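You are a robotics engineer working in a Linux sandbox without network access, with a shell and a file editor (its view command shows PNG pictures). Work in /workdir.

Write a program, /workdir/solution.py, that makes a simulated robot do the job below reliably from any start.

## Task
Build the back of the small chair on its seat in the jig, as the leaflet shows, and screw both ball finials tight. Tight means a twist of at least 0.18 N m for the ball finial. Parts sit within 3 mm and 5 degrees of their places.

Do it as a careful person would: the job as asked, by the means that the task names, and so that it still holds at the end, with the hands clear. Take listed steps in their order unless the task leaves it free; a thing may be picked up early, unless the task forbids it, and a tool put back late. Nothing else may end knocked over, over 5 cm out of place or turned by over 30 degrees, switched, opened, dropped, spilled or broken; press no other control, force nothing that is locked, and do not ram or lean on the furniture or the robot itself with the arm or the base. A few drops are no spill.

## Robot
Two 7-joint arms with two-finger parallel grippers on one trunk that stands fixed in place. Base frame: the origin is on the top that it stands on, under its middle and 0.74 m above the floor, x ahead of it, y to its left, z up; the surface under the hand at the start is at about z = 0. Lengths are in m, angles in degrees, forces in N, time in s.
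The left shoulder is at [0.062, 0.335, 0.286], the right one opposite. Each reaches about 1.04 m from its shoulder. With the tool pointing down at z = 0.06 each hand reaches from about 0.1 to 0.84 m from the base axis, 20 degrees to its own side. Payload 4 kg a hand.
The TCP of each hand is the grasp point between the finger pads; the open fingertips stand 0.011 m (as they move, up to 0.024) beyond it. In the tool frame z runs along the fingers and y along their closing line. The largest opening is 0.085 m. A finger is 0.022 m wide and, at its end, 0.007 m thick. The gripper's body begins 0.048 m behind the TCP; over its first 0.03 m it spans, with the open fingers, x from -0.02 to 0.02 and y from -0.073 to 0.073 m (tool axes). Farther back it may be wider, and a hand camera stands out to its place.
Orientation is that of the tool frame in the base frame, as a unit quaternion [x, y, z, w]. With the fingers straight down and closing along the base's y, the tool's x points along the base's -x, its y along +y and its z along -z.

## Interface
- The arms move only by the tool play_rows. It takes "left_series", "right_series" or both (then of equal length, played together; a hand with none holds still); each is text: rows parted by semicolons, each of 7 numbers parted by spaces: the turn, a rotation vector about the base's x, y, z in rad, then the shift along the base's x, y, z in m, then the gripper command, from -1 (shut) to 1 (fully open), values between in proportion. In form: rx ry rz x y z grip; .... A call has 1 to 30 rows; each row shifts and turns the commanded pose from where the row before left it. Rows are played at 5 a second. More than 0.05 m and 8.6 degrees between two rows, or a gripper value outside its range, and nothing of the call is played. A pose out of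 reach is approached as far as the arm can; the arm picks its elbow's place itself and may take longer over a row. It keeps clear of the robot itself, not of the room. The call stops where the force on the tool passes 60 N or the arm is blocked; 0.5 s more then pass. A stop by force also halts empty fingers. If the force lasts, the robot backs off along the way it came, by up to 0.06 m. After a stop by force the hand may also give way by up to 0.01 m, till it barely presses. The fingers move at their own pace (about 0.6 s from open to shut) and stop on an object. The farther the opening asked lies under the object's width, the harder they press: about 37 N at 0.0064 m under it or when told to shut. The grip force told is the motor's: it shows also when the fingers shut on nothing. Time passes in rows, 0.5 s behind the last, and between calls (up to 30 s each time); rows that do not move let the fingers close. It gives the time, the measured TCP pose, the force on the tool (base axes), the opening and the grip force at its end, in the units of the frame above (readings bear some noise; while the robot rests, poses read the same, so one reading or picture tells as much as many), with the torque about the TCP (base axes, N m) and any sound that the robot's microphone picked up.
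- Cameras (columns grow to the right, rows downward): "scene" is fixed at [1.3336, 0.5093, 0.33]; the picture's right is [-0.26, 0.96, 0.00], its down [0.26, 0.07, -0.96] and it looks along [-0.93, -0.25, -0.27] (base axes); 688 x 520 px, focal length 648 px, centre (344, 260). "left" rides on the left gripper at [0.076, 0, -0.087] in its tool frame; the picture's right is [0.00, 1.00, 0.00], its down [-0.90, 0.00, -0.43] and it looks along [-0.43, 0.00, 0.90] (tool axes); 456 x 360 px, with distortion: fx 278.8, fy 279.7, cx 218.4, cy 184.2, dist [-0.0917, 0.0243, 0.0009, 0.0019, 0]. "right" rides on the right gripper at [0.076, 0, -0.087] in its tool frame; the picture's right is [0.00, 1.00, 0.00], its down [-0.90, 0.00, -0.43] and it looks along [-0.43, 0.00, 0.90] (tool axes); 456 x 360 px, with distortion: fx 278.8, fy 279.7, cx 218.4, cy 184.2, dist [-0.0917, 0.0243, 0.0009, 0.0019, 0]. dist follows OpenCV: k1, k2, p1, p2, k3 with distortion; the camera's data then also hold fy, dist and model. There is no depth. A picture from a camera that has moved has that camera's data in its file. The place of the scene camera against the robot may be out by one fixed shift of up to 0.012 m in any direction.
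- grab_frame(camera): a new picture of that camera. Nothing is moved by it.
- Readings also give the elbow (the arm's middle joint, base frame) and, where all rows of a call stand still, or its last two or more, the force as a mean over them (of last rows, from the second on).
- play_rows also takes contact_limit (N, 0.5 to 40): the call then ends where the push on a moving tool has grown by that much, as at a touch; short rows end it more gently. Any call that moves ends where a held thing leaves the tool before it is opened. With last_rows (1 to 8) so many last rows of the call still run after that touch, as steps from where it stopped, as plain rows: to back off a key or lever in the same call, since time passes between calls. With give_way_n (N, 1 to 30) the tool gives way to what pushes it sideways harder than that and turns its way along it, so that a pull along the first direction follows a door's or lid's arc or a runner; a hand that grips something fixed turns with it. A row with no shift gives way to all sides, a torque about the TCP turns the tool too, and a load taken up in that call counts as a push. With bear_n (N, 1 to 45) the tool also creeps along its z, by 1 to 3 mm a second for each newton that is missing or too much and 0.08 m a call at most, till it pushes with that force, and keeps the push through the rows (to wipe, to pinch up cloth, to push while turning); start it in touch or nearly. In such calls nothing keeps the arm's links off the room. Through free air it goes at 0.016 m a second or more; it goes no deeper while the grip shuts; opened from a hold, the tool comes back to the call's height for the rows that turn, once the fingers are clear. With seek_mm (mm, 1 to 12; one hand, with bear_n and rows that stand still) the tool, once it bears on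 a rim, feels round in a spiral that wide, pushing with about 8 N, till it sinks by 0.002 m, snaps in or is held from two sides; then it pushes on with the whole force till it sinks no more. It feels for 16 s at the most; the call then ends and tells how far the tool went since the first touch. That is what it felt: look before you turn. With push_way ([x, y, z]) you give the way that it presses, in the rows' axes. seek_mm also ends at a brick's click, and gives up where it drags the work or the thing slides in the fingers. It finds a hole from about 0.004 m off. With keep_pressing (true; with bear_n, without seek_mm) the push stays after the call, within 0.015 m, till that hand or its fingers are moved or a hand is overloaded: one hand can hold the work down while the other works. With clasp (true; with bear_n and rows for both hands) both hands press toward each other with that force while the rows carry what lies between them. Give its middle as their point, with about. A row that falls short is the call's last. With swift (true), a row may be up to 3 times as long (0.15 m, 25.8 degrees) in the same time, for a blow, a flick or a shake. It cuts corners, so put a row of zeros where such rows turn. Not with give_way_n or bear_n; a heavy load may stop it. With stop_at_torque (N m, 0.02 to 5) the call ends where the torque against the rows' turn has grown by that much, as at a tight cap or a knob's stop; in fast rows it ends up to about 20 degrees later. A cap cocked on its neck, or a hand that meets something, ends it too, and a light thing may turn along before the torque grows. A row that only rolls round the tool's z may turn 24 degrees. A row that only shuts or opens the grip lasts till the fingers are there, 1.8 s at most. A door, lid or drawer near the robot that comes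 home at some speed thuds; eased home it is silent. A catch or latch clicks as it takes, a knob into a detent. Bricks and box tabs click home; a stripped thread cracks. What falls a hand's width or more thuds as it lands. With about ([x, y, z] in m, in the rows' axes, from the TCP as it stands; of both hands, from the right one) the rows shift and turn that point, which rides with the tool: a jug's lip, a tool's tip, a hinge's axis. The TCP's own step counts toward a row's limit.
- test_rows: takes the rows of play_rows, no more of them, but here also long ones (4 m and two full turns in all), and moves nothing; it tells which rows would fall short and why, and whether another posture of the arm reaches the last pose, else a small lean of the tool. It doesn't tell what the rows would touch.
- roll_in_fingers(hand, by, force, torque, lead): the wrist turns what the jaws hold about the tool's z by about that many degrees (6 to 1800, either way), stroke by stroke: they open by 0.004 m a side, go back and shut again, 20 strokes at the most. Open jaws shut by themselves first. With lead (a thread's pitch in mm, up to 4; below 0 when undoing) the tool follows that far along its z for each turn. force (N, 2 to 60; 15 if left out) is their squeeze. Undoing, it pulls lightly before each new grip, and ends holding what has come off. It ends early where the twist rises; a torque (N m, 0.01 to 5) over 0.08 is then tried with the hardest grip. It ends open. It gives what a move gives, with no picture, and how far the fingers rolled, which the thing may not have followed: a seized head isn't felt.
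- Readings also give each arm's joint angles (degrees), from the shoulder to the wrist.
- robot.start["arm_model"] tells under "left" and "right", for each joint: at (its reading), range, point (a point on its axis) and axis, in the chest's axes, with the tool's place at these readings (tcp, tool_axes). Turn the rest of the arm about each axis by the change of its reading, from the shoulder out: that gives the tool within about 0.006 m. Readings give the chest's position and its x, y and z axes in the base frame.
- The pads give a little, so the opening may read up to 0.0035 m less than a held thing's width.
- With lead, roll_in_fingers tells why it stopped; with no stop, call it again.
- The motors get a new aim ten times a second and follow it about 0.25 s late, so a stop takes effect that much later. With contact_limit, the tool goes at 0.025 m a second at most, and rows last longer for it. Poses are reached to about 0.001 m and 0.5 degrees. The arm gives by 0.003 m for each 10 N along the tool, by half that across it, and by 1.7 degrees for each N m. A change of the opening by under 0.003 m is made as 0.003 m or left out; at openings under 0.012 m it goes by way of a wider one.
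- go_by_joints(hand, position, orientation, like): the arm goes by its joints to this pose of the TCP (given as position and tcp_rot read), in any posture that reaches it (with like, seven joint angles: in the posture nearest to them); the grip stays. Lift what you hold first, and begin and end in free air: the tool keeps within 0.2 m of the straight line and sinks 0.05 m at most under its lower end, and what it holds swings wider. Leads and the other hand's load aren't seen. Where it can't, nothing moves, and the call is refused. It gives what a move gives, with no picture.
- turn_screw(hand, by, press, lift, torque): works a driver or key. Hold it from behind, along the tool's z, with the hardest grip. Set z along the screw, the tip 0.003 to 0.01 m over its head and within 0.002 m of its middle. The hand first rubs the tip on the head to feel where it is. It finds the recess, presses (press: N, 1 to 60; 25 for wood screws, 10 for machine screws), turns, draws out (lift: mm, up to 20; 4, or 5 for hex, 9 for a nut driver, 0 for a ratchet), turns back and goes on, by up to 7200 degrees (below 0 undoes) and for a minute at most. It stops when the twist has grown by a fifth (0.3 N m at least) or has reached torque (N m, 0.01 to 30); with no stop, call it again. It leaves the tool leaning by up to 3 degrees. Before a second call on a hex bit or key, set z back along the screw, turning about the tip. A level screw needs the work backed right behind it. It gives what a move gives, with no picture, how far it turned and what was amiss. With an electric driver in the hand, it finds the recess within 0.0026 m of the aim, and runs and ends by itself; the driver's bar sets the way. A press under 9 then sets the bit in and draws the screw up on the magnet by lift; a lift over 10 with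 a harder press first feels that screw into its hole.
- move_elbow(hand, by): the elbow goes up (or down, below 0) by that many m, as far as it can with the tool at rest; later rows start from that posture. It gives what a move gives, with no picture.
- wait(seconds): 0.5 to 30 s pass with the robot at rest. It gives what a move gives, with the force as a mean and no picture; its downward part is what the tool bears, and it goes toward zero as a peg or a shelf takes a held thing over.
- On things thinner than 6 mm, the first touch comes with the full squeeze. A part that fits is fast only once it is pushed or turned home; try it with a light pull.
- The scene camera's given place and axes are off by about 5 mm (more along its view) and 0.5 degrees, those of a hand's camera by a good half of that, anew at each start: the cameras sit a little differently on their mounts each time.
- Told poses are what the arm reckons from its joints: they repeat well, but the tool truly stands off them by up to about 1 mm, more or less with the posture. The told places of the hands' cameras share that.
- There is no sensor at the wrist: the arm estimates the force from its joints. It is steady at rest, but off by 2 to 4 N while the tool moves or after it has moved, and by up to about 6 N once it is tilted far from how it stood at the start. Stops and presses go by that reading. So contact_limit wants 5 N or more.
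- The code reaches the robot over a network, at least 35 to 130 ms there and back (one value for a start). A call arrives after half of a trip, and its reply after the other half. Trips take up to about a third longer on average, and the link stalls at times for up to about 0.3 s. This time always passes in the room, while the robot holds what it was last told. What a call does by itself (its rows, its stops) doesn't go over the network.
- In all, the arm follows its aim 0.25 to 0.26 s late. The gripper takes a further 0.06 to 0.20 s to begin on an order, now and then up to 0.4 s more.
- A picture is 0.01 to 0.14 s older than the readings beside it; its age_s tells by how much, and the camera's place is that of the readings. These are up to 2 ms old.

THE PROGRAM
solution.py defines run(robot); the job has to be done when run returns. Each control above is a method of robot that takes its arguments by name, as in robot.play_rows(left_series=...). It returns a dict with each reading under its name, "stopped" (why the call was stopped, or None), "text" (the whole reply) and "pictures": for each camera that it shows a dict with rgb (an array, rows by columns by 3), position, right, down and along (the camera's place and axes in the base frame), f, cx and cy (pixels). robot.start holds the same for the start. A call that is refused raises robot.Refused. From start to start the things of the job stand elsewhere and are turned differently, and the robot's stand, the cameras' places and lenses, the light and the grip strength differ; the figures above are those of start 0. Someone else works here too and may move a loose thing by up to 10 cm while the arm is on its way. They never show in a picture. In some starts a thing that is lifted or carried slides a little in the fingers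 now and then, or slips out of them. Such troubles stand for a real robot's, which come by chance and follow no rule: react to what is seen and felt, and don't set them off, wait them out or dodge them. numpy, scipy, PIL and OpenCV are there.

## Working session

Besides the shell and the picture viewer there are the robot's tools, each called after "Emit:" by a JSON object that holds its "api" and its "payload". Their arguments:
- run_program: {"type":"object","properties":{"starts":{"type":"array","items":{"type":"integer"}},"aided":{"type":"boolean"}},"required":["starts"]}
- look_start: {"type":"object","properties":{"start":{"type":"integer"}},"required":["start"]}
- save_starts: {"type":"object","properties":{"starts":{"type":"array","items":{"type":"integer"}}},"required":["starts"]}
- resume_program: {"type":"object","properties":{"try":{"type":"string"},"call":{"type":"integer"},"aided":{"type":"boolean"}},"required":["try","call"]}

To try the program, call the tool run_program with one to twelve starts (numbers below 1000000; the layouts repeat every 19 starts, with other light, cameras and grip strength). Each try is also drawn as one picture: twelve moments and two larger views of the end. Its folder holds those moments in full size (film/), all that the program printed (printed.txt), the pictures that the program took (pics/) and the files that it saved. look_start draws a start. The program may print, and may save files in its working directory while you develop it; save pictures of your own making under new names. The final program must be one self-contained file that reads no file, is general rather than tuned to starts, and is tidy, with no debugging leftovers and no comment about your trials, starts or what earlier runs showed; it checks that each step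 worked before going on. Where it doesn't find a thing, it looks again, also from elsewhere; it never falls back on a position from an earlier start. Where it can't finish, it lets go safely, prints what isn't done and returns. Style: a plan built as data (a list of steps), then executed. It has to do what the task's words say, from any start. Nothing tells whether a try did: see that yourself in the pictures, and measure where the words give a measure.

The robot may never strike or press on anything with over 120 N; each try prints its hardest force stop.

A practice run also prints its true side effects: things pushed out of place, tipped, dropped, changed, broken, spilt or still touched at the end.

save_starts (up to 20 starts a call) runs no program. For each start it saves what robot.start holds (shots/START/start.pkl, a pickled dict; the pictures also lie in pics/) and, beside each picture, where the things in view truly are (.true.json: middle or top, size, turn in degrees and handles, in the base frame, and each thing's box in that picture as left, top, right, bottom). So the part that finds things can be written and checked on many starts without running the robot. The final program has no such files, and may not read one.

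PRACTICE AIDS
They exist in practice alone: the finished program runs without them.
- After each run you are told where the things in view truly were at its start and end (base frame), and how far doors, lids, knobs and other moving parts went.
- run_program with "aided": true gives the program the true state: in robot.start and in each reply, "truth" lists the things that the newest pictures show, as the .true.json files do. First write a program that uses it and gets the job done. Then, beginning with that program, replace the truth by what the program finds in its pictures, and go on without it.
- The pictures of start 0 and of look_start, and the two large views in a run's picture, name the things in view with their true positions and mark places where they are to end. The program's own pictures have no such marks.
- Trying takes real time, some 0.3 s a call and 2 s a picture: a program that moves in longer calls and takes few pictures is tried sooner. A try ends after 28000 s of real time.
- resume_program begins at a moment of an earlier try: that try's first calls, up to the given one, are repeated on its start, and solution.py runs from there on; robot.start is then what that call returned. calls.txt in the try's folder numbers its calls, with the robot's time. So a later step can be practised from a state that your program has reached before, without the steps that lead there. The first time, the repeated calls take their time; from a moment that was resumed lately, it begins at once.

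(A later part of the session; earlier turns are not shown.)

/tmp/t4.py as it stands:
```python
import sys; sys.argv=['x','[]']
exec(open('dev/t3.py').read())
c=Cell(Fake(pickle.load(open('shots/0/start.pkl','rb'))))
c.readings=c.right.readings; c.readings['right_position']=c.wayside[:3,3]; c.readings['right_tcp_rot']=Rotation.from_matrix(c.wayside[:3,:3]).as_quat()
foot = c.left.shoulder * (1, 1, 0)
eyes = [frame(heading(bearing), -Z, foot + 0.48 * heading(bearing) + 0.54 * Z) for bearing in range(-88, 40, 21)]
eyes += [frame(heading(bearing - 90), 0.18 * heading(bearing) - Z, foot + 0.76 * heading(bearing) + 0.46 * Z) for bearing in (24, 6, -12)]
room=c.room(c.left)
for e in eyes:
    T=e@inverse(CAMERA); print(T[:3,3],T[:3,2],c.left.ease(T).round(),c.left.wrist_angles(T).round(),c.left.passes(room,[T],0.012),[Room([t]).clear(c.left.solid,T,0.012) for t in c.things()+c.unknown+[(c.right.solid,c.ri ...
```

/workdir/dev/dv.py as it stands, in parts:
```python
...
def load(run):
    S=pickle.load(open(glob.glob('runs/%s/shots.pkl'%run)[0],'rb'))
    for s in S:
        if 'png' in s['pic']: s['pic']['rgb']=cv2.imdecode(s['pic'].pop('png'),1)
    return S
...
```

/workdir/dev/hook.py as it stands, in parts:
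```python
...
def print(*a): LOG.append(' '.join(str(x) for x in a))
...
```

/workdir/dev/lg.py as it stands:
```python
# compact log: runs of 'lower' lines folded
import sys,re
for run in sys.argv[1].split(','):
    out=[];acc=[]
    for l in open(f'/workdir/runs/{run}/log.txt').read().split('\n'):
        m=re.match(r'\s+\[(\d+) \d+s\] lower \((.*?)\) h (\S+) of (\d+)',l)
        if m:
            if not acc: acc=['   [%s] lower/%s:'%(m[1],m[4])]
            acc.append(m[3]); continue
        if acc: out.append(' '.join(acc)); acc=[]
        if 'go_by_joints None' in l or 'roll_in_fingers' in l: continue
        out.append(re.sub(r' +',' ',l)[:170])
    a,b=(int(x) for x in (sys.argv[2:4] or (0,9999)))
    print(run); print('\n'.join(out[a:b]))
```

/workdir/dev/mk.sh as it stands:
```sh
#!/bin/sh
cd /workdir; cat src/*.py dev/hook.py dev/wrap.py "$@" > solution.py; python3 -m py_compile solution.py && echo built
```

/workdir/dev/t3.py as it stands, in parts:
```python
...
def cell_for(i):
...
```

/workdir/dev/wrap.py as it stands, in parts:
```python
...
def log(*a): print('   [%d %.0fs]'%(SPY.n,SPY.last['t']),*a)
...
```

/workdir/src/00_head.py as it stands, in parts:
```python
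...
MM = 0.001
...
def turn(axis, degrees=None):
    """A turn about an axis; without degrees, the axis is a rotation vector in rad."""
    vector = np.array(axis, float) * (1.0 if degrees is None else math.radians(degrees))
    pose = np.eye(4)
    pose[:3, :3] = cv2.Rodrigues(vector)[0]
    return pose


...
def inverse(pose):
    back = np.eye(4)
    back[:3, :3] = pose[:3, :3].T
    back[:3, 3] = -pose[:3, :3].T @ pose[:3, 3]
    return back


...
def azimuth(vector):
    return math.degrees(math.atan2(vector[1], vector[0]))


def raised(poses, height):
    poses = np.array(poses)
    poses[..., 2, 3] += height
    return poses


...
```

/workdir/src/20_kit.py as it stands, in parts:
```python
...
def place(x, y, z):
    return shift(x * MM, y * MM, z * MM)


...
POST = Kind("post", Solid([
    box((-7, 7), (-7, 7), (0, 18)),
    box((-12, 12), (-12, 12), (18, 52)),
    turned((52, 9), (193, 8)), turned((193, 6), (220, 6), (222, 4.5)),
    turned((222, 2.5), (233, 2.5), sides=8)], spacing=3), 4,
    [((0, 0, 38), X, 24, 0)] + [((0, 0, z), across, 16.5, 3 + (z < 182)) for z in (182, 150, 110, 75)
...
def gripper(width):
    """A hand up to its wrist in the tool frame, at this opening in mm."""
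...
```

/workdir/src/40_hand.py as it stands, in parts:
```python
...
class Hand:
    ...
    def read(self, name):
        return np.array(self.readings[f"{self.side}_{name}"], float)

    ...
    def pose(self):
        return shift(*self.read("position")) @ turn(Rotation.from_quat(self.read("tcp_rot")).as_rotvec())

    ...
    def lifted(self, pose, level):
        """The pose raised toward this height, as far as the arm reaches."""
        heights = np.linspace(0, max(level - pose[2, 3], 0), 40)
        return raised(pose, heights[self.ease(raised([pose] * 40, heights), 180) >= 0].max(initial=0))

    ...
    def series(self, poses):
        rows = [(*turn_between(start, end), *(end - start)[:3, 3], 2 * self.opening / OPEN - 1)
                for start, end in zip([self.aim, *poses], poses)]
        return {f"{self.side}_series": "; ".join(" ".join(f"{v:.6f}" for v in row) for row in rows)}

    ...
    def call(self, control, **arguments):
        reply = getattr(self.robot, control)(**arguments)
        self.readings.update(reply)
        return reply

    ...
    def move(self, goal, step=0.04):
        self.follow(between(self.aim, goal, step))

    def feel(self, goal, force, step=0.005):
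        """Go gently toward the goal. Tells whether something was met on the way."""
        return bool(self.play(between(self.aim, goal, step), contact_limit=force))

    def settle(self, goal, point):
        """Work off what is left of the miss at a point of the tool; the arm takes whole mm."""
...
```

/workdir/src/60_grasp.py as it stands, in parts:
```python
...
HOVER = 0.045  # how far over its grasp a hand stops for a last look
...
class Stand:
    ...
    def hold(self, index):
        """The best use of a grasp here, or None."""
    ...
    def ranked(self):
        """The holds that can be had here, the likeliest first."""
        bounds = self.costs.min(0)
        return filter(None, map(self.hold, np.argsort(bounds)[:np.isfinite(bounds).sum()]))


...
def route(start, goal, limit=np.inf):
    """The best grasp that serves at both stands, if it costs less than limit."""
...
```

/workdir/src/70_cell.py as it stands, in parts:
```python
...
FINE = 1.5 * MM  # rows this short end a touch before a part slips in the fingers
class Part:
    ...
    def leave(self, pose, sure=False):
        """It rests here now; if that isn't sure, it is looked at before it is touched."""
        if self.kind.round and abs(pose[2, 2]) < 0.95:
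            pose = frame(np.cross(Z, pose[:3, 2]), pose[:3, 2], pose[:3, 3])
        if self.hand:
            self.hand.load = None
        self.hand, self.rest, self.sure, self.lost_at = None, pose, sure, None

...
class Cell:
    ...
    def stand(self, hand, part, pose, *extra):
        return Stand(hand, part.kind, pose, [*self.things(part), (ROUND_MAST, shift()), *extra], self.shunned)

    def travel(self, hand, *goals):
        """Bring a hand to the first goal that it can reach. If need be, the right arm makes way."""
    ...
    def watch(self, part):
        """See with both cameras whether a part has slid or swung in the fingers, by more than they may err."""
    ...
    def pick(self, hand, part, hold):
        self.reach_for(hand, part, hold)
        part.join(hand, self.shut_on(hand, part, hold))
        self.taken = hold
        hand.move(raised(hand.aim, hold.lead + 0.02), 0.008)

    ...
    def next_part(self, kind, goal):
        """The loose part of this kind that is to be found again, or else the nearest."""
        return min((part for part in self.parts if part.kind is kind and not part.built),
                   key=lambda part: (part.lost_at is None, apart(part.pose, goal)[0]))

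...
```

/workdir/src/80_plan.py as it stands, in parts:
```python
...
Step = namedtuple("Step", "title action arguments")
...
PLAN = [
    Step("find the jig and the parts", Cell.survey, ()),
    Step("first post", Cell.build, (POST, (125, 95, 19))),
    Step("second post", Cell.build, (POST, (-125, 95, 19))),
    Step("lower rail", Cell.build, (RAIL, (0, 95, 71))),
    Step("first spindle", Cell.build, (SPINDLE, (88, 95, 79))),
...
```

```bash
cd /workdir; python3 dev/lg.py 029_start16; python3 dev/lg.py 029_start8
```

```text
029_start16
 [48 65s] search lower rail [('0.78', 1795), ('0.66', 1056)]
 [48 65s] search crest rail [('0.83', 1329)]
 [48 65s] search finial [('0.84', 453), ('0.83', 462)]
 [48 65s] search finial [('0.83', 462)]
 [62 116s] jig [396.1 97.4 0. ] yaw 44.77 rack [-315.1 24.8 0. ] 44.91 lost []
 [62 116s] left [ 1.4 -3.6 -3.6] [0.14 0.03 0.08] cast 0.01
 [62 116s] right [0.4 1.6 5.2] [0. 0.14 0.12] cast 0.00
done: find the jig and the parts
 [72 136s] picked post tilt 0 cost 1.5 open 38 width 16.3
 [77 145s] watch q0.83 n168 seen [ 0.7 2.2 -4.6] 9.2 MOVED err[ 0. -1.1 -1.8] tilt0/0
   [81] lower/18: 15.9 15.8 20.0 18.2 18.0 0.0
 [112 200s] inspect q0.68 n360 off [0.7 0. 0.3] err[ 0.7 -1.5 -0.5] tilt0/0
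done: first post
 [123 216s] picked post tilt 1 cost 1.5 open 38 width 16.3
 [127 221s] watch q0.75 n160 seen [-2.7 1.8 0.8] 5.4 MOVED err[ 0.3 -1.8 3.3] tilt1/0
   [133] lower/18: 21.4 17.7 17.7 18.4 17.8 18.0 18.2 17.9 15.5 20.3 18.0 18.0 17.8 18.1 17.6 18.5 17.6
 [210 349s] watch q0.84 n161 seen [-6.4 0.7 -4.8] 2.9 err[ 1.4 -0.8 0.3] tilt2/0
   [217] lower/18: 18.3 17.6 18.2 17.9 17.8 18.1 18.1 17.4 18.4 18.0 17.8 18.0 18.3 18.0 17.9 18.0 17.7 18.1
second post: the post does not go in
   [302] lower/18: 18.2 17.8 17.8 18.0 17.9 18.1 18.2 17.9 17.8 17.9 18.1 17.8 18.2 18.1 17.5 18.1 17.8 18.3 18.0 17.9 17.9 18.1 18.2 17.5 18.0 18.3 17.9 18.0 17.9 18.0 18.2 17.9 17.9 18.0 17.8
 [482 786s] search post [('0.61', 532)]
 [496 818s] confirm post True q0.80 n537 err[-0.7 -1.1 1.1] tilt92/92
 [503 831s] picked post tilt 34 cost 5.5 open 38 width 16.0
 [510 847s] watch q0.56 n297 seen [-0. 0. -2.5] 0.7 err[ 1.7 -0.3 -0. ] tilt0/0
   [516] lower/18: 17.6 19.7 17.9 18.0 17.9 18.1 18.0 18.0 18.0 17.9 18.0 18.0 18.2 18.2 17.8 17.9 17.6
 [593 973s] watch q0.59 n291 seen [ 2.7 -0. -0.2] 1.3 err[-1.4 -0.7 0.5] tilt2/0
   [599] lower/18: 18.4 17.8 18.1 18.0 17.9 18.1 18.0 17.7 18.2 18.1 18.1 18.0 17.8 18.1 18.0 17.9 17.9 18.1
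second post: the post does not go in
   [679] lower/57: -0.7
 [696 1155s] confirm post True q0.84 n542 err[-0.7 -1.5 0.1] tilt92/92
 [707 1179s] picked post tilt 47 cost 5.2 open 38 width 16.0
 [715 1198s] watch q0.70 n330 seen [-4.9 -4.9 0.5] 1.3 MOVED err[-0.6 -1.1 -0. ] tilt2/1
   [722] lower/18: 18.0 15.9 19.8 18.0 18.2 17.9 17.9 18.0 18.0 17.6 16.5 19.8 18.0 17.9 18.0 18.0 17.7
 [809 1335s] watch q0.70 n319 seen [ 7. 7. -0.4] 3.0 MOVED err[-0.1 -1.2 -0.3] tilt3/3
   [816] lower/18: 17.4 17.8 20.2 18.6 18.1 15.4 20.1 18.4 18.4 18.0 17.9 18.1 18.0 18.1 18.0 18.1 17.9 18.0
second post: the post does not go in
 [885] test_rows: left hand would fall short: row 22, 23 (row 22: the arm would meet the other arm; short by 0.044 m and 0.0 degrees; no clear posture reaches the last po
 [886] test_rows: left hand would fall short: row 23, 24 (row 23: the arm would meet the other arm; short by 0.044 m and 0.0 degrees; no clear posture reaches the last po
 [887] test_rows: left hand would fall short: row 24, 25 (row 24: the arm would meet the other arm; short by 0.039 m and 0.0 degrees; no clear posture reaches the last po
   [897] lower/0: -9.9
 [910 1513s] confirm post True q0.82 n565 err[-0.6 -0.8 1. ] tilt92/91
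 [919 1528s] picked post tilt 32 cost 3.6 open 38 width 16.0
 [926 1540s] watch q0.68 n352 seen [3.3 3.3 0.5] 0.9 MOVED err[ 0.2 -1.1 0.4] tilt1/1
   [930] lower/18: 18.4 17.8 17.9 17.7 18.6 17.8 18.1 17.6 18.3 17.9 17.9 17.6 18.4 18.1 18.1 17.8 17.8
 [1006 1666s] watch q0.76 n360 seen [-8.9 -8.8 -0.5] 3.9 MOVED err[-0.2 -0.8 -0.8] tilt4/4
   [1012] lower/18: 17.4 17.8 19.9 18.0 18.0 18.0 17.8 18.2 17.6 18.4 17.8 18.3 17.7 18.1 18.1 17.8 17.9 18.2
second post: the post does not go in
 [1095 1808s] follow failed 41 goal [ 0.28 -0.07 0.21] [-0.47 -0.09 -0.88] miss [ 2.8 -2.3 7.6] 3.9 q [ 106. 40. 19. 102. 31. 88. -146.] [ 51. 33. 7. 85. -27. 78. -35.] m
 [1099 1814s] follow failed 9 goal [ 0.28 -0.08 0.32] [-0.4 -0.11 -0.91] miss [ -4.9 4.3 -21.3] 9.3 q [ 52. 34. 7. 86. -26. 74. -34.] [ 48. 34. 6. 70. -28. 98. -42.] min 
second post: the left hand did not arrive: out of reach
 [1118 1851s] search post [('0.85', 719)]
 [1127 1864s] confirm post True q0.79 n533 err[-0.4 -1.6 0.5] tilt92/91
 [1137 1882s] picked post tilt 32 cost 4.0 open 38 width 16.0
 [1145 1898s] watch q0.47 n352 seen [-5.4 -5.4 -8.4] 1.4 err[4.8 2.9 0.6] tilt5/0
   [1151] lower/18: 18.6 18.0 17.9 18.3 17.8 18.1 17.9 17.7 18.5 17.9 17.7 18.1 18.0 18.3 17.6 18.2 17.8
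 [1228 2024s] watch q0.65 n348 seen [-0.9 -0.9 -2.5] 0.0 err[ 0.9 0.2 -0.2] tilt0/0
   [1236] lower/18: 18.2 16.1 19.7 16.3 19.5 17.9 18.1 16.5 19.6 18.0 18.0 17.7 18.2 17.9 17.9 17.9 18.2 17.7
second post: the post does not go in
 [1342 2223s] search post []
 [1372 2257s] search post [('0.89', 947)]
 [1381 2276s] confirm post True q0.87 n569 err[ 0.5 -2. 0.7] tilt92/92
 [1389 2293s] picked post tilt 32 cost 5.2 open 38 width 16.0
 [1396 2309s] watch q0.61 n299 seen [3. 3. 0.3] 1.4 MOVED err[-0.7 -1. -0.9] tilt1/1
   [1400] lower/18: 17.2 15.9 18.0 20.2 18.0 17.9 17.9 18.2 17.9 18.1 15.6 20.2 17.8 18.0 18.2 18.0 17.8
 [1468 2430s] watch q0.76 n300 seen [-6.7 -6.6 -0.8] 3.2 MOVED err[-0.7 -0.7 -1.2] tilt3/3
   [1472] lower/18: 17.0 16.1 19.8 17.9 18.0 16.3 19.7 18.0 18.0 18.1 17.9 18.0 17.9 17.9 18.2 18.0 17.8 18.0
second post: the post does not go in
   [1554] lower/0: -0.6
 [1568 2605s] confirm post True q0.79 n586 err[ 0.5 -0.5 0.1] tilt92/92
 [1575 2613s] picked post tilt 32 cost 4.4 open 38 width 16.0
 [1582 2629s] watch q0.60 n341 seen [ 0.2 0.2 -0.9] 0.1 err[-0.1 -1.7 -0.3] tilt1/0
   [1590] lower/18: 17.5 -0.2
 [1601 2656s] inspect q0.79 n366 off [ 0.5 -0.2 0.3] err[-0.1 -1.2 -0.7] tilt0/0
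done: second post
 [1612 2673s] confirm lower rail True q0.78 n798 err[ 0.6 -0.6 0. ] tilt0/0
 [1620 2685s] picked lower rail tilt 0 cost 0.2 open 52 width 30.0
 [1627 2700s] watch q0.76 n268 seen [-0.8 -0.8 -1.5] 0.5 err[ 0. -1.1 0.1] tilt0/0
   [1632] lower/181: 0.2
 [1637 2722s] inspect q0.72 n376 off [0.5 0.3 0.4] err[-0.3 -1.3 0.1] tilt0/0
done: lower rail
first spindle: the spindle is no longer where it was
 [1658 2760s] confirm spindle False q0.22 n393 err[ -1.3 -17.3 -0.5] tilt14/0
 [1672 2789s] search spindle [('0.86', 514), ('0.79', 66)]
 [1682 2810s] confirm spindle True q0.81 n315 err[-0.6 -0.9 -0.4] tilt14/15
 [1695 2830s] picked spindle tilt 1 cost 0.0 open 34 width 11.8
 [1702 2843s] watch q0.61 n256 seen [0.2 0.7 0.3] 2.2 MOVED err[ 0.2 -1.5 0.7] tilt1/2
   [1708] lower/12: 12.5 -0.3
 [1717 2866s] inspect q0.68 n242 off [ 0.3 -1.3 0.5] err[ 0.5 0.1 -1.8] tilt0/0
done: first spindle
 [1727 2880s] picked spindle tilt 0 cost 0.0 open 34 width 11.8
 [1732 2887s] watch q0.63 n259 seen [ 0. 0.1 -0.1] 1.6 err[1. 1. 0.4] tilt1/0
   [1737] lower/12: 12.2 -0.1
 [1745 2908s] inspect q0.71 n260 off [ 0.5 -0.9 0.4] err[ 0.8 -0.1 -1.4] tilt0/0
done: second spindle
 [1755 2924s] picked spindle tilt 0 cost 0.0 open 34 width 11.8
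 [1760 2932s] watch q0.74 n268 seen [-1. 1. -1.7] 0.1 err[-0.2 -0.7 0.4] tilt0/0
   [1766] lower/12: 12.2 0.1
 [1774 2954s] inspect q0.81 n262 off [ 0.7 -0.8 0.1] err[-0.4 -0.6 -1.3] tilt0/0
done: third spindle
 [1782 2968s] picked spindle tilt 0 cost 0.0 open 34 width 11.8
 [1788 2982s] watch q0.72 n236 seen [-0.3 -0.5 -0.6] 0.3 err[-0.2 -0.9 -0.6] tilt0/0
   [1792] lower/12: 11.8 0.1
 [1800 3002s] inspect q0.70 n241 off [ 0.4 -0.8 0.2] err[-0.5 -1.5 -1.3] tilt0/0
done: fourth spindle
 [1810 3022s] picked splat tilt 0 cost 0.0 open 30 width 8.0
 [1812] STOP stopped in row 26 (left hand): the held thing left the tool; the commanded pose is now the measured one
 [1813 3028s] follow failed 35 goal [0.33 0.17 0.26] [ 0. 0. -1.] miss [ 1.3 -74.5 87.9] 0.3 q [ 59. 37. -24. 86. 17. 61. 48.] [ 22. 8. -23. 91. 3. 81. 90.] min ease 20 :
splat: the splat slipped out of the fingers
 [1833 3073s] search splat [('0.64', 318), ('0.56', 409)]
 [1841 3094s] confirm splat False q0.35 n311 err[ 45.1 169.1 9.2] tilt96/99
 [1851 3127s] confirm splat True q0.80 n435 err[-1.2 -1.6 -0.6] tilt96/97
 [1858 3137s] picked splat tilt 7 cost 1.5 open 78 width 55.9
   [1866] lower/0: 0.8
 [1878 3173s] confirm splat True q0.74 n433 err[ 1.1 -1.5 0. ] tilt90/90
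 [1886 3187s] picked splat tilt 60 cost 6.6 open 62 width 39.9
 [1893 3203s] watch q0.59 n272 seen [-2. 2. -0.8] 0.7 MOVED err[-2. 1.4 -0.8] tilt0/1
   [1898] lower/12: 11.1 11.9 0.1
 [1926 3254s] confirm splat True q0.57 n331 err[ 0.2 -1. -0.8] tilt0/0
 [1926 3254s] inspect q0.57 n331 off [ 0.2 -0.3 2.2] err[ 0.2 -1. -0.8] tilt0/0
done: splat
 [1938 3276s] confirm crest rail True q0.81 n624 err[ 1.3 -1.8 0. ] tilt0/0
 [1946 3288s] picked crest rail tilt 0 cost 0.0 open 44 width 22.0
 [1953 3300s] watch q0.69 n224 seen [ 0.1 0.1 -1.3] 0.2 err[-0. -0.8 -0.1] tilt0/0
   [1959] lower/40: 0.3
 [1964 3314s] inspect q0.71 n328 off [0.5 0.2 0.1] err[-0. -1.6 0. ] tilt0/0
done: crest rail
 [1979 3341s] confirm finial True q0.88 n250 err[ 0.6 -1.3 -0.3] tilt83/81
 [1987 3351s] picked finial tilt 9 cost 0.3 open 49 width 26.2
   [1995] lower/0: -0.4
 [2007 3384s] confirm finial True q0.85 n249 err[ 0.5 -0.9 -0.3] tilt83/81
 [2017 3400s] picked finial tilt 36 cost 1.7 open 49 width 26.2
 [2025 3419s] watch q0.74 n81 seen [ 0.3 0.5 -0.5] 0.6 err[-0.2 -1.1 -0.6] tilt2/0
   [2031] lower/4: 3.8 -0.4
 [2041 3439s] inspect q0.74 n123 off [0.5 5.6 0.1] err[ 0.7 -0.7 -0.8] tilt0/0
 [2052] STOP stopped in row 3 (left hand): the torque grew by the amount asked; the commanded pose is now the measured one
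 [2052 3634s] screw True q7 10 w 25.8
 [2057 3638s] inspect q0.64 n153 off [0.7 0. 0.1] err[ 0.6 -1.6 -0.3] tilt0/0
done: first finial
 [2069 3661s] confirm finial True q0.90 n248 err[ 1.6 -0.7 -0.3] tilt83/81
 [2077 3677s] picked finial tilt 36 cost 1.7 open 49 width 26.2
 [2084 3694s] watch q0.90 n56 seen [-0.2 -0.3 0.7] 1.0 err[ 0.2 -1.1 -0.1] tilt2/0
   [2090] lower/4: 3.8 0.0
 [2099 3714s] inspect q0.73 n121 off [0.4 6.4 0.1] err[ 0.5 -0.8 0.1] tilt0/0
 [2111] STOP stopped in row 3 (left hand): the torque grew by the amount asked; the commanded pose is now the measured one
 [2111 3955s] screw True q7 73 w 25.8
 [2116 3958s] inspect q0.85 n153 off [0.2 0.5 0.2] err[-0.5 -1.1 0.2] tilt0/0
done: second finial
done: look the back over
 [2129 3987s] end; cpu 97

029_start8
 [48 67s] search lower rail [('0.82', 1557), ('0.75', 835)]
 [48 67s] search crest rail [('0.85', 1035)]
 [48 67s] search finial [('0.90', 350), ('0.89', 166)]
 [48 67s] search finial [('0.89', 166)]
 [59 103s] jig [430.6 134.2 0. ] yaw 45.01 rack [-314.9 25.1 0. ] 45.00 lost []
 [59 103s] left [0.9 1.5 3.8] [-0.06 0.26 -0.18] cast 0.08
 [59 103s] right [0.7 3.7 1.1] [ 0.67 -0.07 0.38] cast 0.00
done: find the jig and the parts
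 [71 123s] picked post tilt 0 cost 1.5 open 38 width 16.3
 [76 132s] watch q0.70 n167 seen [-3.9 1.4 -2.6] 3.2 MOVED err[ 1.1 -1.4 0.2] tilt0/2
   [82] lower/18: 18.1 15.7 20.3 17.8 18.0 17.9 18.1 17.7 17.9 18.1 18.1 16.4 19.6 17.7 18.1 16.1 21.4
 [172 279s] watch q0.75 n168 seen [-5.2 5.4 -1.2] 8.9 MOVED err[ 0.8 -0.8 0.3] tilt0/2
   [177] lower/18: 18.9 18.1 0.2
 [193 313s] inspect q0.70 n358 off [ 0.8 -0.9 0.2] err[-0.7 0.5 -1.4] tilt0/0
done: first post
 [202 328s] picked post tilt 0 cost 1.5 open 38 width 16.3
 [207 336s] watch q0.85 n170 seen [ 1.6 -0.6 -5.3] 4.4 MOVED err[ 2.4 0.1 -5.4] tilt0/1
   [214] lower/18: 12.9 15.7 19.9 18.2 17.9 18.2 17.8 15.2 20.6 17.7 -0.0
 [272 438s] inspect q0.72 n337 off [ 1.5 -3. 0.3] err[ 0.5 -0.3 -3.5] tilt0/0
done: second post
 [286 466s] confirm lower rail True q0.80 n798 err[-0.4 -0.2 0. ] tilt0/0
 [297 488s] picked lower rail tilt 0 cost 0.2 open 52 width 30.1
 [304 502s] watch q0.60 n252 seen [-0.1 -0.1 -0.9] 0.1 err[-0.6 -0.4 0.7] tilt0/0
   [310] lower/181: 0.1
 [315 526s] inspect q0.66 n364 off [0.1 1. 0.4] err[-0.5 0.4 0.7] tilt0/0
done: lower rail
 [322 538s] picked spindle tilt 0 cost 0.0 open 34 width 12.0
 [327 546s] watch q0.61 n234 seen [-0.4 -0.2 1.2] 0.9 err[ 0.6 -0.6 0.4] tilt0/0
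   [334] lower/12: 12.1 0.1
 [343 570s] inspect q0.65 n231 off [0.9 0.2 0.3] err[-0.4 0.6 -0.3] tilt0/0
done: first spindle
 [355 589s] picked spindle tilt 0 cost 0.0 open 34 width 12.0
 [360 597s] watch q0.64 n235 seen [-0.2 -0.1 0.2] 0.4 err[ 0.4 -0.5 0.4] tilt0/0
   [368] lower/12: 11.8 0.2
 [377 622s] inspect q0.68 n260 off [0.4 0.1 0.2] err[ 0.3 -0.5 -0.4] tilt0/0
done: second spindle
 [385 635s] picked spindle tilt 0 cost 0.0 open 34 width 12.0
 [389 641s] watch q0.70 n251 seen [ 0.5 -0. 1.7] 1.1 err[-0.3 -0.5 0.1] tilt0/0
   [394] lower/12: 12.3 0.1
 [406 666s] inspect q0.74 n261 off [0.4 1.6 0.3] err[ 1. -0.1 1.1] tilt0/0
done: third spindle
 [413 680s] picked spindle tilt 0 cost 0.0 open 34 width 12.0
 [418 690s] watch q0.69 n239 seen [ 0.8 0.5 -1. ] 0.2 err[-0.2 -0.9 -0. ] tilt0/0
   [422] lower/12: 11.9 0.1
 [431 712s] inspect q0.72 n233 off [0.7 0.4 0.2] err[-0.1 0.2 -0.1] tilt0/0
done: fourth spindle
 [438 722s] picked splat tilt 0 cost 0.0 open 30 width 8.0
 [443 732s] watch q0.62 n228 seen [-0.6 -0.5 2.8] 1.0 err[ 0.2 -1.2 0.2] tilt0/0
   [447] lower/12: 12.2 -0.3
 [457 754s] inspect q0.63 n216 off [ 0.3 -0.1 0.4] err[-0.8 0.1 -0.6] tilt0/0
done: splat
 [468 772s] confirm crest rail True q0.87 n586 err[-0.9 0.3 0. ] tilt0/0
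 [478 784s] picked crest rail tilt 0 cost 0.0 open 44 width 22.1
 [486 806s] watch q0.71 n210 seen [ 0.4 0.4 -1.2] 0.2 err[-1. -0.6 0.7] tilt0/0
   [491] lower/40: 0.4
 [496 820s] inspect q0.70 n316 off [0.6 0.7 0.2] err[-0.2 -1.1 0.2] tilt0/0
done: crest rail
 [508 842s] confirm finial True q0.90 n249 err[-0.3 0. -0.3] tilt83/81
 [515 851s] picked finial tilt 21 cost 1.5 open 49 width 26.4
 [522 868s] watch q0.66 n129 seen [ 0.8 -0.8 -0.4] 1.1 err[-0.3 0.2 0.1] tilt2/0
   [527] lower/4: 4.4 0.2
 [536 888s] inspect q0.72 n162 off [0.5 6.6 0.1] err[0. 0.2 0.3] tilt0/0
 [549] STOP stopped in row 3 (left hand): the torque grew by the amount asked; the commanded pose is now the measured one
 [549 1095s] screw True q7 134 w 26.4
 [554 1099s] inspect q0.71 n151 off [0.7 0.2 0.2] err[-0.9 0.4 -0.1] tilt0/0
done: first finial
 [569 1131s] confirm finial True q0.91 n253 err[-0.7 0.2 -0.3] tilt83/81
 [578 1142s] picked finial tilt 21 cost 0.9 open 49 width 26.4
 [580] STOP stopped in row 4 (left hand): the held thing left the tool; the commanded pose is now the measured one
 [581 1145s] follow failed 48 goal [0.28 0.13 0.33] [-0.22 -0.84 -0.5 ] miss [ 485.3 311.6 -199.6] 96.3 q [ 0. 56. 15. 71. -15. 34. -1.] [ 1. 50. 17. 67. -13. 44. -2.] mi
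second finial: the finial slipped out of the fingers
 [600 1181s] search finial [('0.89', 324)]
 [610 1198s] confirm finial True q0.89 n253 err[-0.2 -0.6 0.3] tilt90/88
 [618 1210s] picked finial tilt 1 cost 0.2 open 49 width 26.4
   [627] lower/0: -0.0
 [642 1250s] confirm finial True q0.88 n251 err[ 0.3 -0.6 0.4] tilt90/90
 [650 1262s] picked finial tilt 45 cost 2.5 open 49 width 26.4
 [657 1278s] watch q0.79 n70 seen [0.4 0. 1.1] 2.0 err[-0.4 0. -0.7] tilt0/0
   [662] lower/4: 4.2 -0.3
 [670 1297s] inspect q0.72 n110 off [0.5 7.5 0. ] err[-0.5 0.2 1.2] tilt0/0
 [684] STOP stopped in row 3 (left hand): the torque grew by the amount asked; the commanded pose is now the measured one
 [684 1584s] screw True q7 -84 w 26.4
 [689 1588s] inspect q0.72 n144 off [0.9 0.8 0.2] err[-0.1 0. 0.5] tilt0/0
done: second finial
done: look the back over
 [703 1620s] end; cpu 37
```

View /workdir/runs/029_start3/film.png

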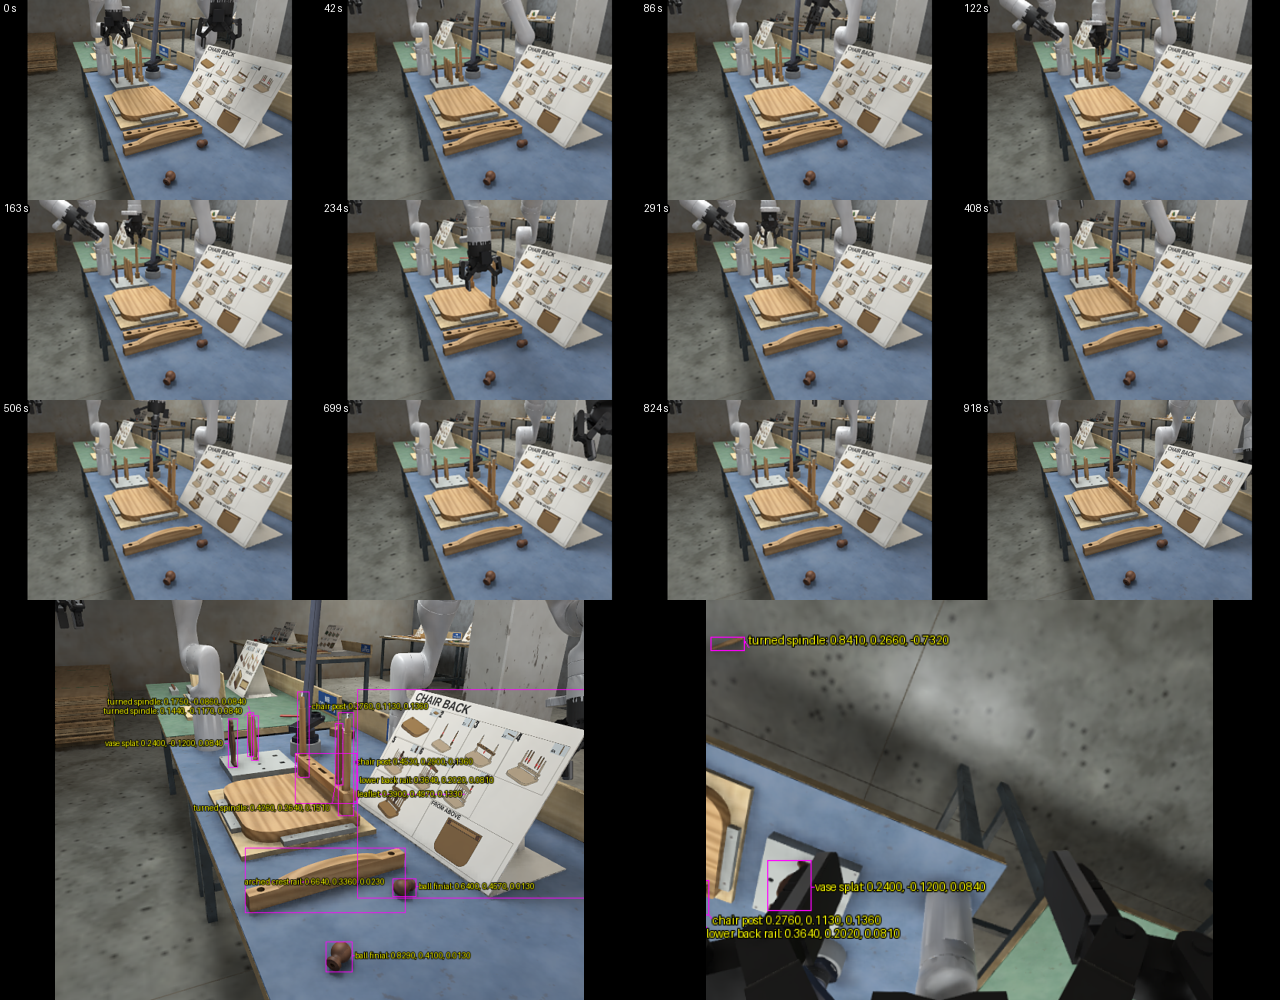

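```bash
cd /workdir; cat dev/t4.py dev/all.py dev/t3.py dev/pm.py; cat dev/dv.py | head -60; python3 - <<'E'
import pickle
for r in ('029_start5','029_start16','029_start8','029_start14','029_start3'):
    S=pickle.load(open(f'/workdir/runs/{r}/shots.pkl','rb'))
    print(r)
    for s in S:
        if s['cam']=='right' and s['read']['left_width']<0.03 and s['read']['left_width']>0.015:
            for t in s['truth'] or []:
                if 'post' in t['name'] and t['centre'][2]>0.15: print('  ',s['tag'],{k:v for k,v in t.items() if k in('centre','turn','tilt','yaw','turned')})
print(S[0]['truth'][0])
E
```

```text
# offline: accuracy of two-camera fits of held / placed parts
exec(open('dev/all.py').read())
import re,sys
def nums(s): return np.array([float(x) for x in re.findall(r'-?\d+\.?\d*',s)])
def session(run):
    S=load(run); import os
    f=glob.glob('runs/%s/log.txt'%run) or glob.glob('runs/%s/printed.txt'%run); L=open(f[0]).read().split('\n')
    M={}
    for l in L:
        m=re.match(r'\s+\[\d+ \d+s\] (left|right) \[(.*)\] \[(.*)\] cast (.*)',l)
        if m: M[m[1]]=Mount(); M[m[1]].error=np.r_[nums(m[2])*MM,np.radians(nums(m[3]))]; M[m[1]].cast=float(m[4])
        m=re.match(r'\s+\[\d+ \d+s\] jig \[(.*?)\] yaw (\S+)',l)
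        if m: jig=shift(*nums(m[1])*MM)@turn(Z,float(m[2]))
    return S,L,M,jig
GOALS=[(s.arguments[0],s.arguments[1]) for s in PLAN[1:-1]]
def cases(run):
    S,L,M,jig=session(run); by={int(s['tag']):s for s in S}; true=seat_true(alltruth(S[:10]))
    for l in L:
        m=re.match(r'\s+\[(\d+) \d+s\] (watch|inspect)',l)
        if not m or int(m[1]) not in by or int(m[1])-1 not in by: continue
        a,b=by[int(m[1])-1],by[int(m[1])]
        if a['cam']==b['cam']: continue
        T={(t['name'],tuple(t['centre'])):t for s in(a,b) for t in s['truth'] if kind_of(t['name'])}.values()
        tl=tool(a['read'],'left'); 
        t=min(T,key=lambda t:np.linalg.norm((np.array(t['centre'])-tl[:3,3])*(1,1,0.15)))
        if t['tilt']>1 or np.linalg.norm((np.array(t['centre'])-tl[:3,3])[:2])>0.04: continue
        k=kind_of(t['name']); pose=shift(*t['centre'])@turn(Z,45)@shift(*-k.solid.middle)
        things=[(JIG,jig)]
        for kk,spot in GOALS:
            g=true@place(*spot)
            if any(u is not t and kind_of(u['name']) is kk and np.linalg.norm(carry(g,kk.solid.middle)-u['centre'])<0.004 for u in T) and np.linalg.norm(carry(g,kk.solid.middle)-t['centre'])>0.004: things.append((kk.solid,jig@place(*spot)))
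        yield dict(mode=m[2],n=int(m[1]),kind=k,pose=pose,views={s['cam']:mkview(s,M[s['cam']]) for s in(a,b)},things=things,tool=tl,jig=jig,true=true)
if __name__=='__main__' and len(sys.argv)>1:
    C=[c for r in('023_start2','023_start3','023_start5','023_start8') for c in cases(r)]
    pickle.dump([{k:(v.name if k=='kind' else v) for k,v in c.items() if k not in('things','views')} for c in C],open('/tmp/cases.pkl','wb'))
    print(len(C))
import glob
exec(''.join(open(f).read() for f in sorted(glob.glob('/workdir/src/*.py')))+open('/workdir/dev/dv.py').read())
exec(open('dev/all.py').read())
import json,sys
class Fake:
    class Refused(Exception): pass
    def __init__(s,st): s.start=st
def cell_for(i):
    st=pickle.load(open(f'shots/{i}/start.pkl','rb'))
    TR={}
    for f in glob.glob(f'shots/{i}/**/*.true.json',recursive=True):
        j=json.load(open(f)); j=j if isinstance(j,list) else j.get('things',j)
        for t in j: TR[(t['name'],tuple(t['centre']))]=t
    TR=list(TR.values()); c=Cell(Fake(st)); 
    p=min((np.array(t['centre']) for t in tru(TR,'post')),key=lambda c:c[0])
    c.jig=seat_true([dict(name='seat',centre=p+carry(turn(Z,45),(0.35,-0.09,0)))]); c.rack=c.jig@place(-315,25,0)
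    lf=tru(TR,'leaflet')[0]; c.fixtures=[(JIG,c.jig),(RACK,c.rack),(LEAFLET,shift(*lf['centre'][:2])@turn(Z,lf['yaw']))]
    c.parts=[Part(k,c.rack@p,True) for k,p in RACK_HOLES]+[Part(kind_of(t['name']),true_pose(t)) for t in TR if kind_of(t['name']) in (RAIL,CREST,FINIAL)]
    c.table=Solid([carry(c.jig,np.array(box((-0.7,0.7),(-0.2,0.5),(-0.05,0.3))))/MM],spacing=1000); c.unknown=[]; room=Room(c.things())
    back=carry(c.jig,(0,.095,.17))
    for aside in sorted(range(-60, 61, 10), key=abs):
        sight = unit(c.jig[:3, :3] @ heading(90 + aside) - 0.36 * Z)
        c.lookout = frame(np.cross(Z, sight), sight, back - 0.4 * sight) @ turn(X, -8) @ inverse(CAMERA)
        if c.right.ease(c.lookout) > 18 and c.right.passes(room, [c.lookout], 0.03): break
    else: aside=None
    c.aside=aside
    return c
def desc(h):
    T=h.pose@h.grasp.pose; return 't%.0f c%.1f'%(np.degrees(np.arccos(-T[2,2].clip(-1,1))),h.cost)
if __name__=='__main__':
  for i in eval(sys.argv[1]):
    c=cell_for(i); out=[]; t0=time.time()
    for step in PLAN[1:-1]:
        kind,spot=step.arguments[:2]; goal=c.jig@place(*spot)
        try: part=c.next_part(kind,goal)
        except ValueError: out.append('missing'); continue
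        th=c.things(part)
        start=c.stand(c.left,part,part.pose,*[(gripper(85),c.lookout)]*part.sure); end=c.stand(c.left,part,raised(goal,0.006*(kind is FINIAL)),(gripper(85),c.lookout))
        if i==0: print(kind.name,start.lead,end.lead,len(kind.beds))
        w=route(start,end)
        if w.take: 
            if w.cost>0.01: out.append('%s(%s>%s)'%(kind.name[:4],desc(w.take),desc(w.give)))
        else:
            w=c.detour(part,start,end)
            out.append('%s VIA %s'%(kind.name,w.take and (desc(w.take),desc(w.give),w.take.grasp.width,(carry(inverse(c.jig),w.give.pose[:3,3])*1000).round(-1))))
        part.leave(goal); part.built=True
    print(i,c.aside,*out,'%.0fs'%(time.time()-t0))
# usage: pm.py RUN "tags or a-b" cols scale
import sys,cv2,glob,pickle,numpy as np
run=sys.argv[1]; cols=int(sys.argv[3]) if len(sys.argv)>3 else 3; sc=float(sys.argv[4]) if len(sys.argv)>4 else 1
want=[]
for w in sys.argv[2].split():
    a=[int(x) for x in w.split('-')]; want+=range(a[0],a[-1]+1)
ims=[]
for s in pickle.load(open(glob.glob('runs/%s/shots.pkl'%run)[0],'rb')):
    if int(s['tag']) in want:
        im=cv2.imdecode(s['pic']['png'],1)[...,::-1]; im=cv2.resize((255*(im/255.)**0.8).astype(np.uint8),(int(456*sc),int(360*sc)),interpolation=cv2.INTER_CUBIC if sc>1 else cv2.INTER_AREA); cv2.putText(im,s['tag']+s['cam'][0],(3,14),0,0.5,(0,255,255),1); ims.append(im)
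while len(ims)%cols: ims.append(ims[0]*0)
cv2.imwrite('/tmp/m.png',np.vstack([np.hstack(ims[i:i+cols]) for i in range(0,len(ims),cols)]))
# offline helpers: exec'd after the src modules
import pickle, glob, time
np.set_printoptions(precision=2, suppress=True, linewidth=200)
def sv(n,im): cv2.imwrite(n,np.ascontiguousarray(im[...,::-1]))
def overlay(view,solid,pose,others=(),scale=2,im=None,col=(0,255,0)):
    if im is None: im=cv2.resize(view.rgb,None,fx=scale,fy=scale,interpolation=cv2.INTER_CUBIC)
    p,px,n=view.contour(solid,pose,others)
    for a in px: cv2.circle(im,tuple(np.round(((a+0.5)*scale-0.5)*16).astype(int).tolist()),10,col,-1,cv2.LINE_AA,4)
    return im
def rect(view,T,xr,yr,res,grid=10):
    A,B=np.meshgrid(np.arange(xr[0],xr[1],res),np.arange(yr[1],yr[0],-res))
    px,_=view.project(carry(T,np.stack([A,B,0*A],-1)*MM))
    im=cv2.remap(view.rgb,px.astype(np.float32),None,cv2.INTER_CUBIC)
    im=(255*(im/255.)**0.7).astype(np.uint8)
    if grid:
        for a in np.arange(np.ceil(xr[0]/grid)*grid,xr[1],grid):
            x=int(round((a-xr[0])/res)); im[::6,min(x,im.shape[1]-1)]=(0,255,0); cv2.putText(im,'%d'%a,(x+2,12),0,0.35,(255,255,0),1)
        for b in np.arange(np.ceil(yr[0]/grid)*grid,yr[1],grid):
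            y=int(round((yr[1]-b)/res)); im[min(y,im.shape[0]-1),::6]=(0,255,0); cv2.putText(im,'%d'%b,(2,y-2),0,0.35,(255,255,0),1)
    return im
def tile(ims,cols,name='/tmp/m.png'):
    h=max(i.shape[0] for i in ims); w=max(i.shape[1] for i in ims); rows=(len(ims)+cols-1)//cols
    W=np.zeros((rows*h,cols*w,3),np.uint8)
    for k,im in enumerate(ims): W[k//cols*h:k//cols*h+im.shape[0],k%cols*w:k%cols*w+im.shape[1]]=im
    sv(name,W)
def show(T): return '%s yaw %.2f rv %s'%(T[:3,3]*1000,azimuth(T[:3,0]),np.degrees(turn_between(turn(Z,azimuth(T[:3,0])),T)))
SEAT0=shift(0.4313,0.1343,0)@turn(Z,45)
def tool(r,h):
    return shift(*r[h+'_position'])@turn(Rotation.from_quat(r[h+'_tcp_rot']).as_rotvec())
def mkview(s,mount):
    return View(s['pic'],mount,tool(s['read'],s['cam']),[(gripper(round(s['read'][h+'_width']*1000)),tool(s['read'],h)) for h in('left','right')])
def load(run):
    S=pickle.load(open(glob.glob('runs/%s/shots.pkl'%run)[0],'rb'))
    for s in S:
        if 'png' in s['pic']: s['pic']['rgb']=cv2.imdecode(s['pic'].pop('png'),1)
    return S
def tru(truth,name): return [t for t in truth if name in t['name']]
def seat_true(truth):
    c=np.array(tru(truth,'seat')[0]['centre']); U=heading(45); c0=SEAT0[:3,3]
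    return shift(*(c0+U*0.05*round((c-c0)@U/0.05)))@turn(Z,45)
def alltruth(S):
    out={}
    for s in S:
        for t in s['truth'] or []: out[(t['name'],tuple(np.round(t['centre'],2)))]=t
    return list(out.values())
def true_pose(t):
    n=t['name']; c=np.array(t['centre'])
    if 'finial' in n and t['tilt']>60:
        d=heading(t['yaw']-90)*np.sin(np.radians(t['tilt']))+Z*np.cos(np.radians(t['tilt']))
        return frame(np.cross(Z,d),d,c-d*0.019)
    k=kind_of(n); return shift(*c)@turn(Z,t['yaw'])@shift(*-k.solid.middle)
def kind_of(n): return POST if 'post' in n else SPINDLE if 'spindle' in n else SPLAT if 'splat' in n else RAIL if 'lower' in n else CREST if 'crest' in n else FINIAL if 'finial' in n else None
def err(kind,pose,truth):
    best=None
    for t in truth:
        if kind_of(t['name']) is kind:
            T=true_pose(t); d=carry(pose,kind.solid.middle)-np.array(t['centre'])
            a=np.degrees(np.arccos(np.clip((pose[:3,:3]@kind.axis)@(T[:3,:3]@kind.axis),-1,1)))
            if kind.axis[0]: a=min(a,180-a)
            if best is None or np.linalg.norm(d)<best[0]: best=(np.linalg.norm(d),'%s d%s ax%.1f up%.0f'%(kind.name,(d*1000).round(1),a,np.degrees(np.arccos(np.clip(pose[2,2],-1,1)))))
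029_start5
   72 {'centre': [0.382, 0.221, 0.199], 'yaw': 45.0, 'tilt': 0}
   164 {'centre': [0.38, 0.222, 0.199], 'yaw': 38.0, 'tilt': 2}
029_start16
   77 {'centre': [0.418, 0.254, 0.197], 'yaw': 129.0, 'tilt': 0}
   127 {'centre': [0.24, 0.079, 0.2], 'yaw': 45.0, 'tilt': 1}
   210 {'centre': [0.239, 0.078, 0.199], 'yaw': 49.0, 'tilt': 2}
   510 {'centre': [0.239, 0.077, 0.2], 'yaw': -168.0, 'tilt': 0}
   593 {'centre': [0.242, 0.078, 0.197], 'yaw': -169.0, 'tilt': 2}
   715 {'centre': [0.238, 0.075, 0.199], 'yaw': -129.0, 'tilt': 2}
   809 {'centre': [0.243, 0.081, 0.199], 'yaw': -128.0, 'tilt': 3}
   926 {'centre': [0.243, 0.08, 0.2], 'yaw': 50.0, 'tilt': 1}
   1006 {'centre': [0.238, 0.074, 0.199], 'yaw': 52.0, 'tilt': 4}
   1145 {'centre': [0.235, 0.074, 0.197], 'yaw': -50.0, 'tilt': 5}
   1228 {'centre': [0.239, 0.077, 0.2], 'yaw': -52.0, 'tilt': 0}
   1396 {'centre': [0.242, 0.079, 0.2], 'yaw': -139.0, 'tilt': 1}
   1468 {'centre': [0.239, 0.075, 0.2], 'yaw': -141.0, 'tilt': 3}
   1582 {'centre': [0.241, 0.078, 0.2], 'yaw': -135.0, 'tilt': 1}
029_start8
   76 {'centre': [0.452, 0.289, 0.198], 'yaw': 45.0, 'tilt': 0}
   172 {'centre': [0.449, 0.293, 0.2], 'yaw': 52.0, 'tilt': 0}
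   207 {'centre': [0.275, 0.113, 0.197], 'yaw': -45.0, 'tilt': 0}
029_start14
   75 {'centre': [0.452, 0.29, 0.199], 'yaw': 129.0, 'tilt': 0}
   109 {'centre': [0.276, 0.113, 0.198], 'yaw': 45.0, 'tilt': 1}
029_start3
   74 {'centre': [0.452, 0.29, 0.198], 'yaw': 45.0, 'tilt': 0}
   97 {'centre': [0.275, 0.113, 0.198], 'yaw': 45.0, 'tilt': 0}
{'name': 'chair post', 'centre': [0.12, -0.05, 0.123], 'size': [0.024, 0.024, 0.233], 'yaw': 45.0, 'tilt': 0, 'foot_top_z': [0.006, 0.239]}
```

```bash
cd /workdir; cat > /tmp/a.py <<'E'
exec(open('dev/t3.py').read().split("if __name__")[0])
POST.grips=POST.grips[:1]
for i in (0,3,5,16):
    c=cell_for(i)
    for spot in ((125,95,19),(-125,95,19)):
        goal=c.jig@place(*spot); part=c.next_part(POST,goal)
        start=c.stand(c.left,part,part.pose,(gripper(85),c.lookout)); end=c.stand(c.left,part,goal,(gripper(85),c.lookout))
        def d(h):
            T=inverse(c.jig)@h.pose@h.grasp.pose; return 't%.0f az%.0f camup%.1f c%.1f'%(np.degrees(np.arccos(-T[2,2])),azimuth(T[:3,2]),T[2,0],h.cost)
        w=route(start,end)
        print(i,spot,'start',[d(h) for h in itertools.islice(start.ranked(),3)],'end',[d(h) for h in itertools.islice(end.ranked(),3)],w.take and (d(w.take),d(w.give)))
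        part.leave(goal); part.built=True
E
python3 /tmp/a.py
```

```text
0 (125, 95, 19) start ['t45 az180 camup-0.7 c5.0', 't45 az180 camup-0.7 c5.0', 't45 az180 camup-0.7 c5.0'] end ['t45 az-0 camup-0.7 c2.3', 't45 az-0 camup-0.7 c2.3', 't30 az180 camup-0.5 c3.3'] ('t45 az180 camup-0.7 c5.0', 't45 az-0 camup-0.7 c3.0')
0 (-125, 95, 19) start ['t45 az-0 camup-0.7 c5.1', 't45 az-0 camup-0.7 c5.1', 't45 az-0 camup-0.7 c5.1'] end ['t45 az-0 camup-0.7 c2.3', 't45 az-0 camup-0.7 c2.3', 't30 az-0 camup-0.5 c3.3'] ('t45 az-0 camup-0.7 c5.1', 't45 az-0 camup-0.7 c3.0')
3 (125, 95, 19) start ['t45 az180 camup-0.7 c5.0', 't45 az180 camup-0.7 c5.0', 't45 az180 camup-0.7 c5.0'] end ['t45 az-0 camup-0.7 c2.3', 't45 az-0 camup-0.7 c2.3', 't30 az180 camup-0.5 c3.3'] ('t45 az180 camup-0.7 c5.0', 't45 az-0 camup-0.7 c3.0')
3 (-125, 95, 19) start ['t45 az-0 camup-0.7 c5.1', 't45 az-0 camup-0.7 c5.1', 't45 az-0 camup-0.7 c5.1'] end ['t45 az-0 camup-0.7 c2.3', 't45 az-0 camup-0.7 c2.3', 't30 az-0 camup-0.5 c3.3'] ('t45 az-0 camup-0.7 c5.1', 't45 az-0 camup-0.7 c3.0')
5 (125, 95, 19) start ['t45 az180 camup-0.7 c5.0', 't45 az180 camup-0.7 c5.0', 't45 az180 camup-0.7 c5.0'] end ['t45 az180 camup-0.7 c2.3', 't45 az-0 camup-0.7 c2.3', 't30 az180 camup-0.5 c3.3'] ('t45 az180 camup-0.7 c5.0', 't45 az180 camup-0.7 c3.0')
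5 (-125, 95, 19) start ['t45 az-0 camup-0.7 c5.7', 't45 az-0 camup-0.7 c5.7', 't45 az-0 camup-0.7 c5.7'] end ['t45 az-0 camup-0.7 c2.3', 't45 az-0 camup-0.7 c2.3', 't30 az-0 camup-0.5 c3.3'] ('t45 az-0 camup-0.7 c5.7', 't45 az-0 camup-0.7 c3.0')
16 (125, 95, 19) start ['t45 az180 camup-0.7 c5.0', 't45 az180 camup-0.7 c5.0', 't45 az180 camup-0.7 c5.0'] end ['t45 az180 camup-0.7 c2.3', 't45 az-0 camup-0.7 c2.3', 't30 az180 camup-0.5 c3.3'] ('t45 az180 camup-0.7 c5.0', 't45 az180 camup-0.7 c3.0')
16 (-125, 95, 19) start ['t45 az-0 camup-0.7 c5.4', 't45 az-0 camup-0.7 c5.4', 't45 az-0 camup-0.7 c5.4'] end ['t45 az-0 camup-0.7 c2.3', 't45 az-0 camup-0.7 c2.3', 't30 az-0 camup-0.5 c3.3'] ('t45 az-0 camup-0.7 c5.4', 't45 az-0 camup-0.7 c3.0')
```

```bash
cd /workdir; cat > /tmp/x1.py <<'E'

POST.grips=POST.grips[:1]
def experiment(c):
    hand=c.left; goal=c.jig@place(125,95,19); part=c.next_part(POST,goal)
    start=c.stand(hand,part,part.pose,(c.right.solid,c.right.pose)); end=c.stand(hand,part,goal,(c.right.solid,c.lookout))
    way=route(start,end); c.pick(hand,part,way.take); hold=way.give
    tool=hold.pose@inverse(part.local); c.travel(hand,hand.lifted(tool,tool[2,3]+hold.lead+HOVER)); c.travel(c.right,c.lookout); c.watch(part)
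    def peck(ax,ay,yaw=0):
        def height(): return (part.pose[2,3]-hold.pose[2,3])*1000
        tool=hold.pose@turn(Z,yaw)@inverse(part.local)
        tool[:3,3]+=(ax*np.cross(tool[:3,1],Z)+ay*tool[:3,1])*MM
        over=raised(tool,0.022)
        hand.move(raised(hand.aim,over[2,3]-hand.aim[2,3]),0.008); hand.move(over); hand.settle(over,part.local[:3,3])
        at=(part.pose-hold.pose)[:3,3]*1000; at=np.array([at@np.cross(tool[:3,1],Z),at@tool[:3,1]])
        hand.feel(raised(hand.aim,-0.012),6,FINE)
        at2=(part.pose-hold.pose)[:3,3]*1000; at2=np.array([at2@np.cross(tool[:3,1],Z),at2@tool[:3,1]])
        log('peck',ax,ay,yaw,'at',at.round(1),at2.round(1),'h %.1f'%height(),hand.read('force').round(0))
        return tool
    for ax in range(-4,5): peck(ax,0)
    for ay in (-4,-3,-2,-1,1,2,3,4): peck(0,ay)
    for yaw in (-8,-5,-3,3,5,8): peck(0,0,yaw)
    for ax,ay in ((2,2),(-3,1),(1,-3)):
        tool=peck(ax,ay)
        t0=SPY.last['t']
        r=hand.call('play_rows',**hand.series([hand.aim]*2),bear_n=10,seek_mm=5,push_way=[0,0,-1]); hand.aim=hand.pose
        at=(part.pose-hold.pose)[:3,3]*1000
        log('seek','%.1f %.1f h %.1f'%(at@np.cross(tool[:3,1],Z),at@tool[:3,1],at[2]),r['stopped'],r['text'].split('chest axes')[-1].split('\n',1)[-1][:300].replace('\n',' | '))
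        hand.move(raised(hand.aim,0.04),0.008); c.watch(part)
PLAN[1:]=[Step('x',experiment,())]
ATTEMPTS=1
E
dev/mk.sh /tmp/x1.py
```

```text
built
```

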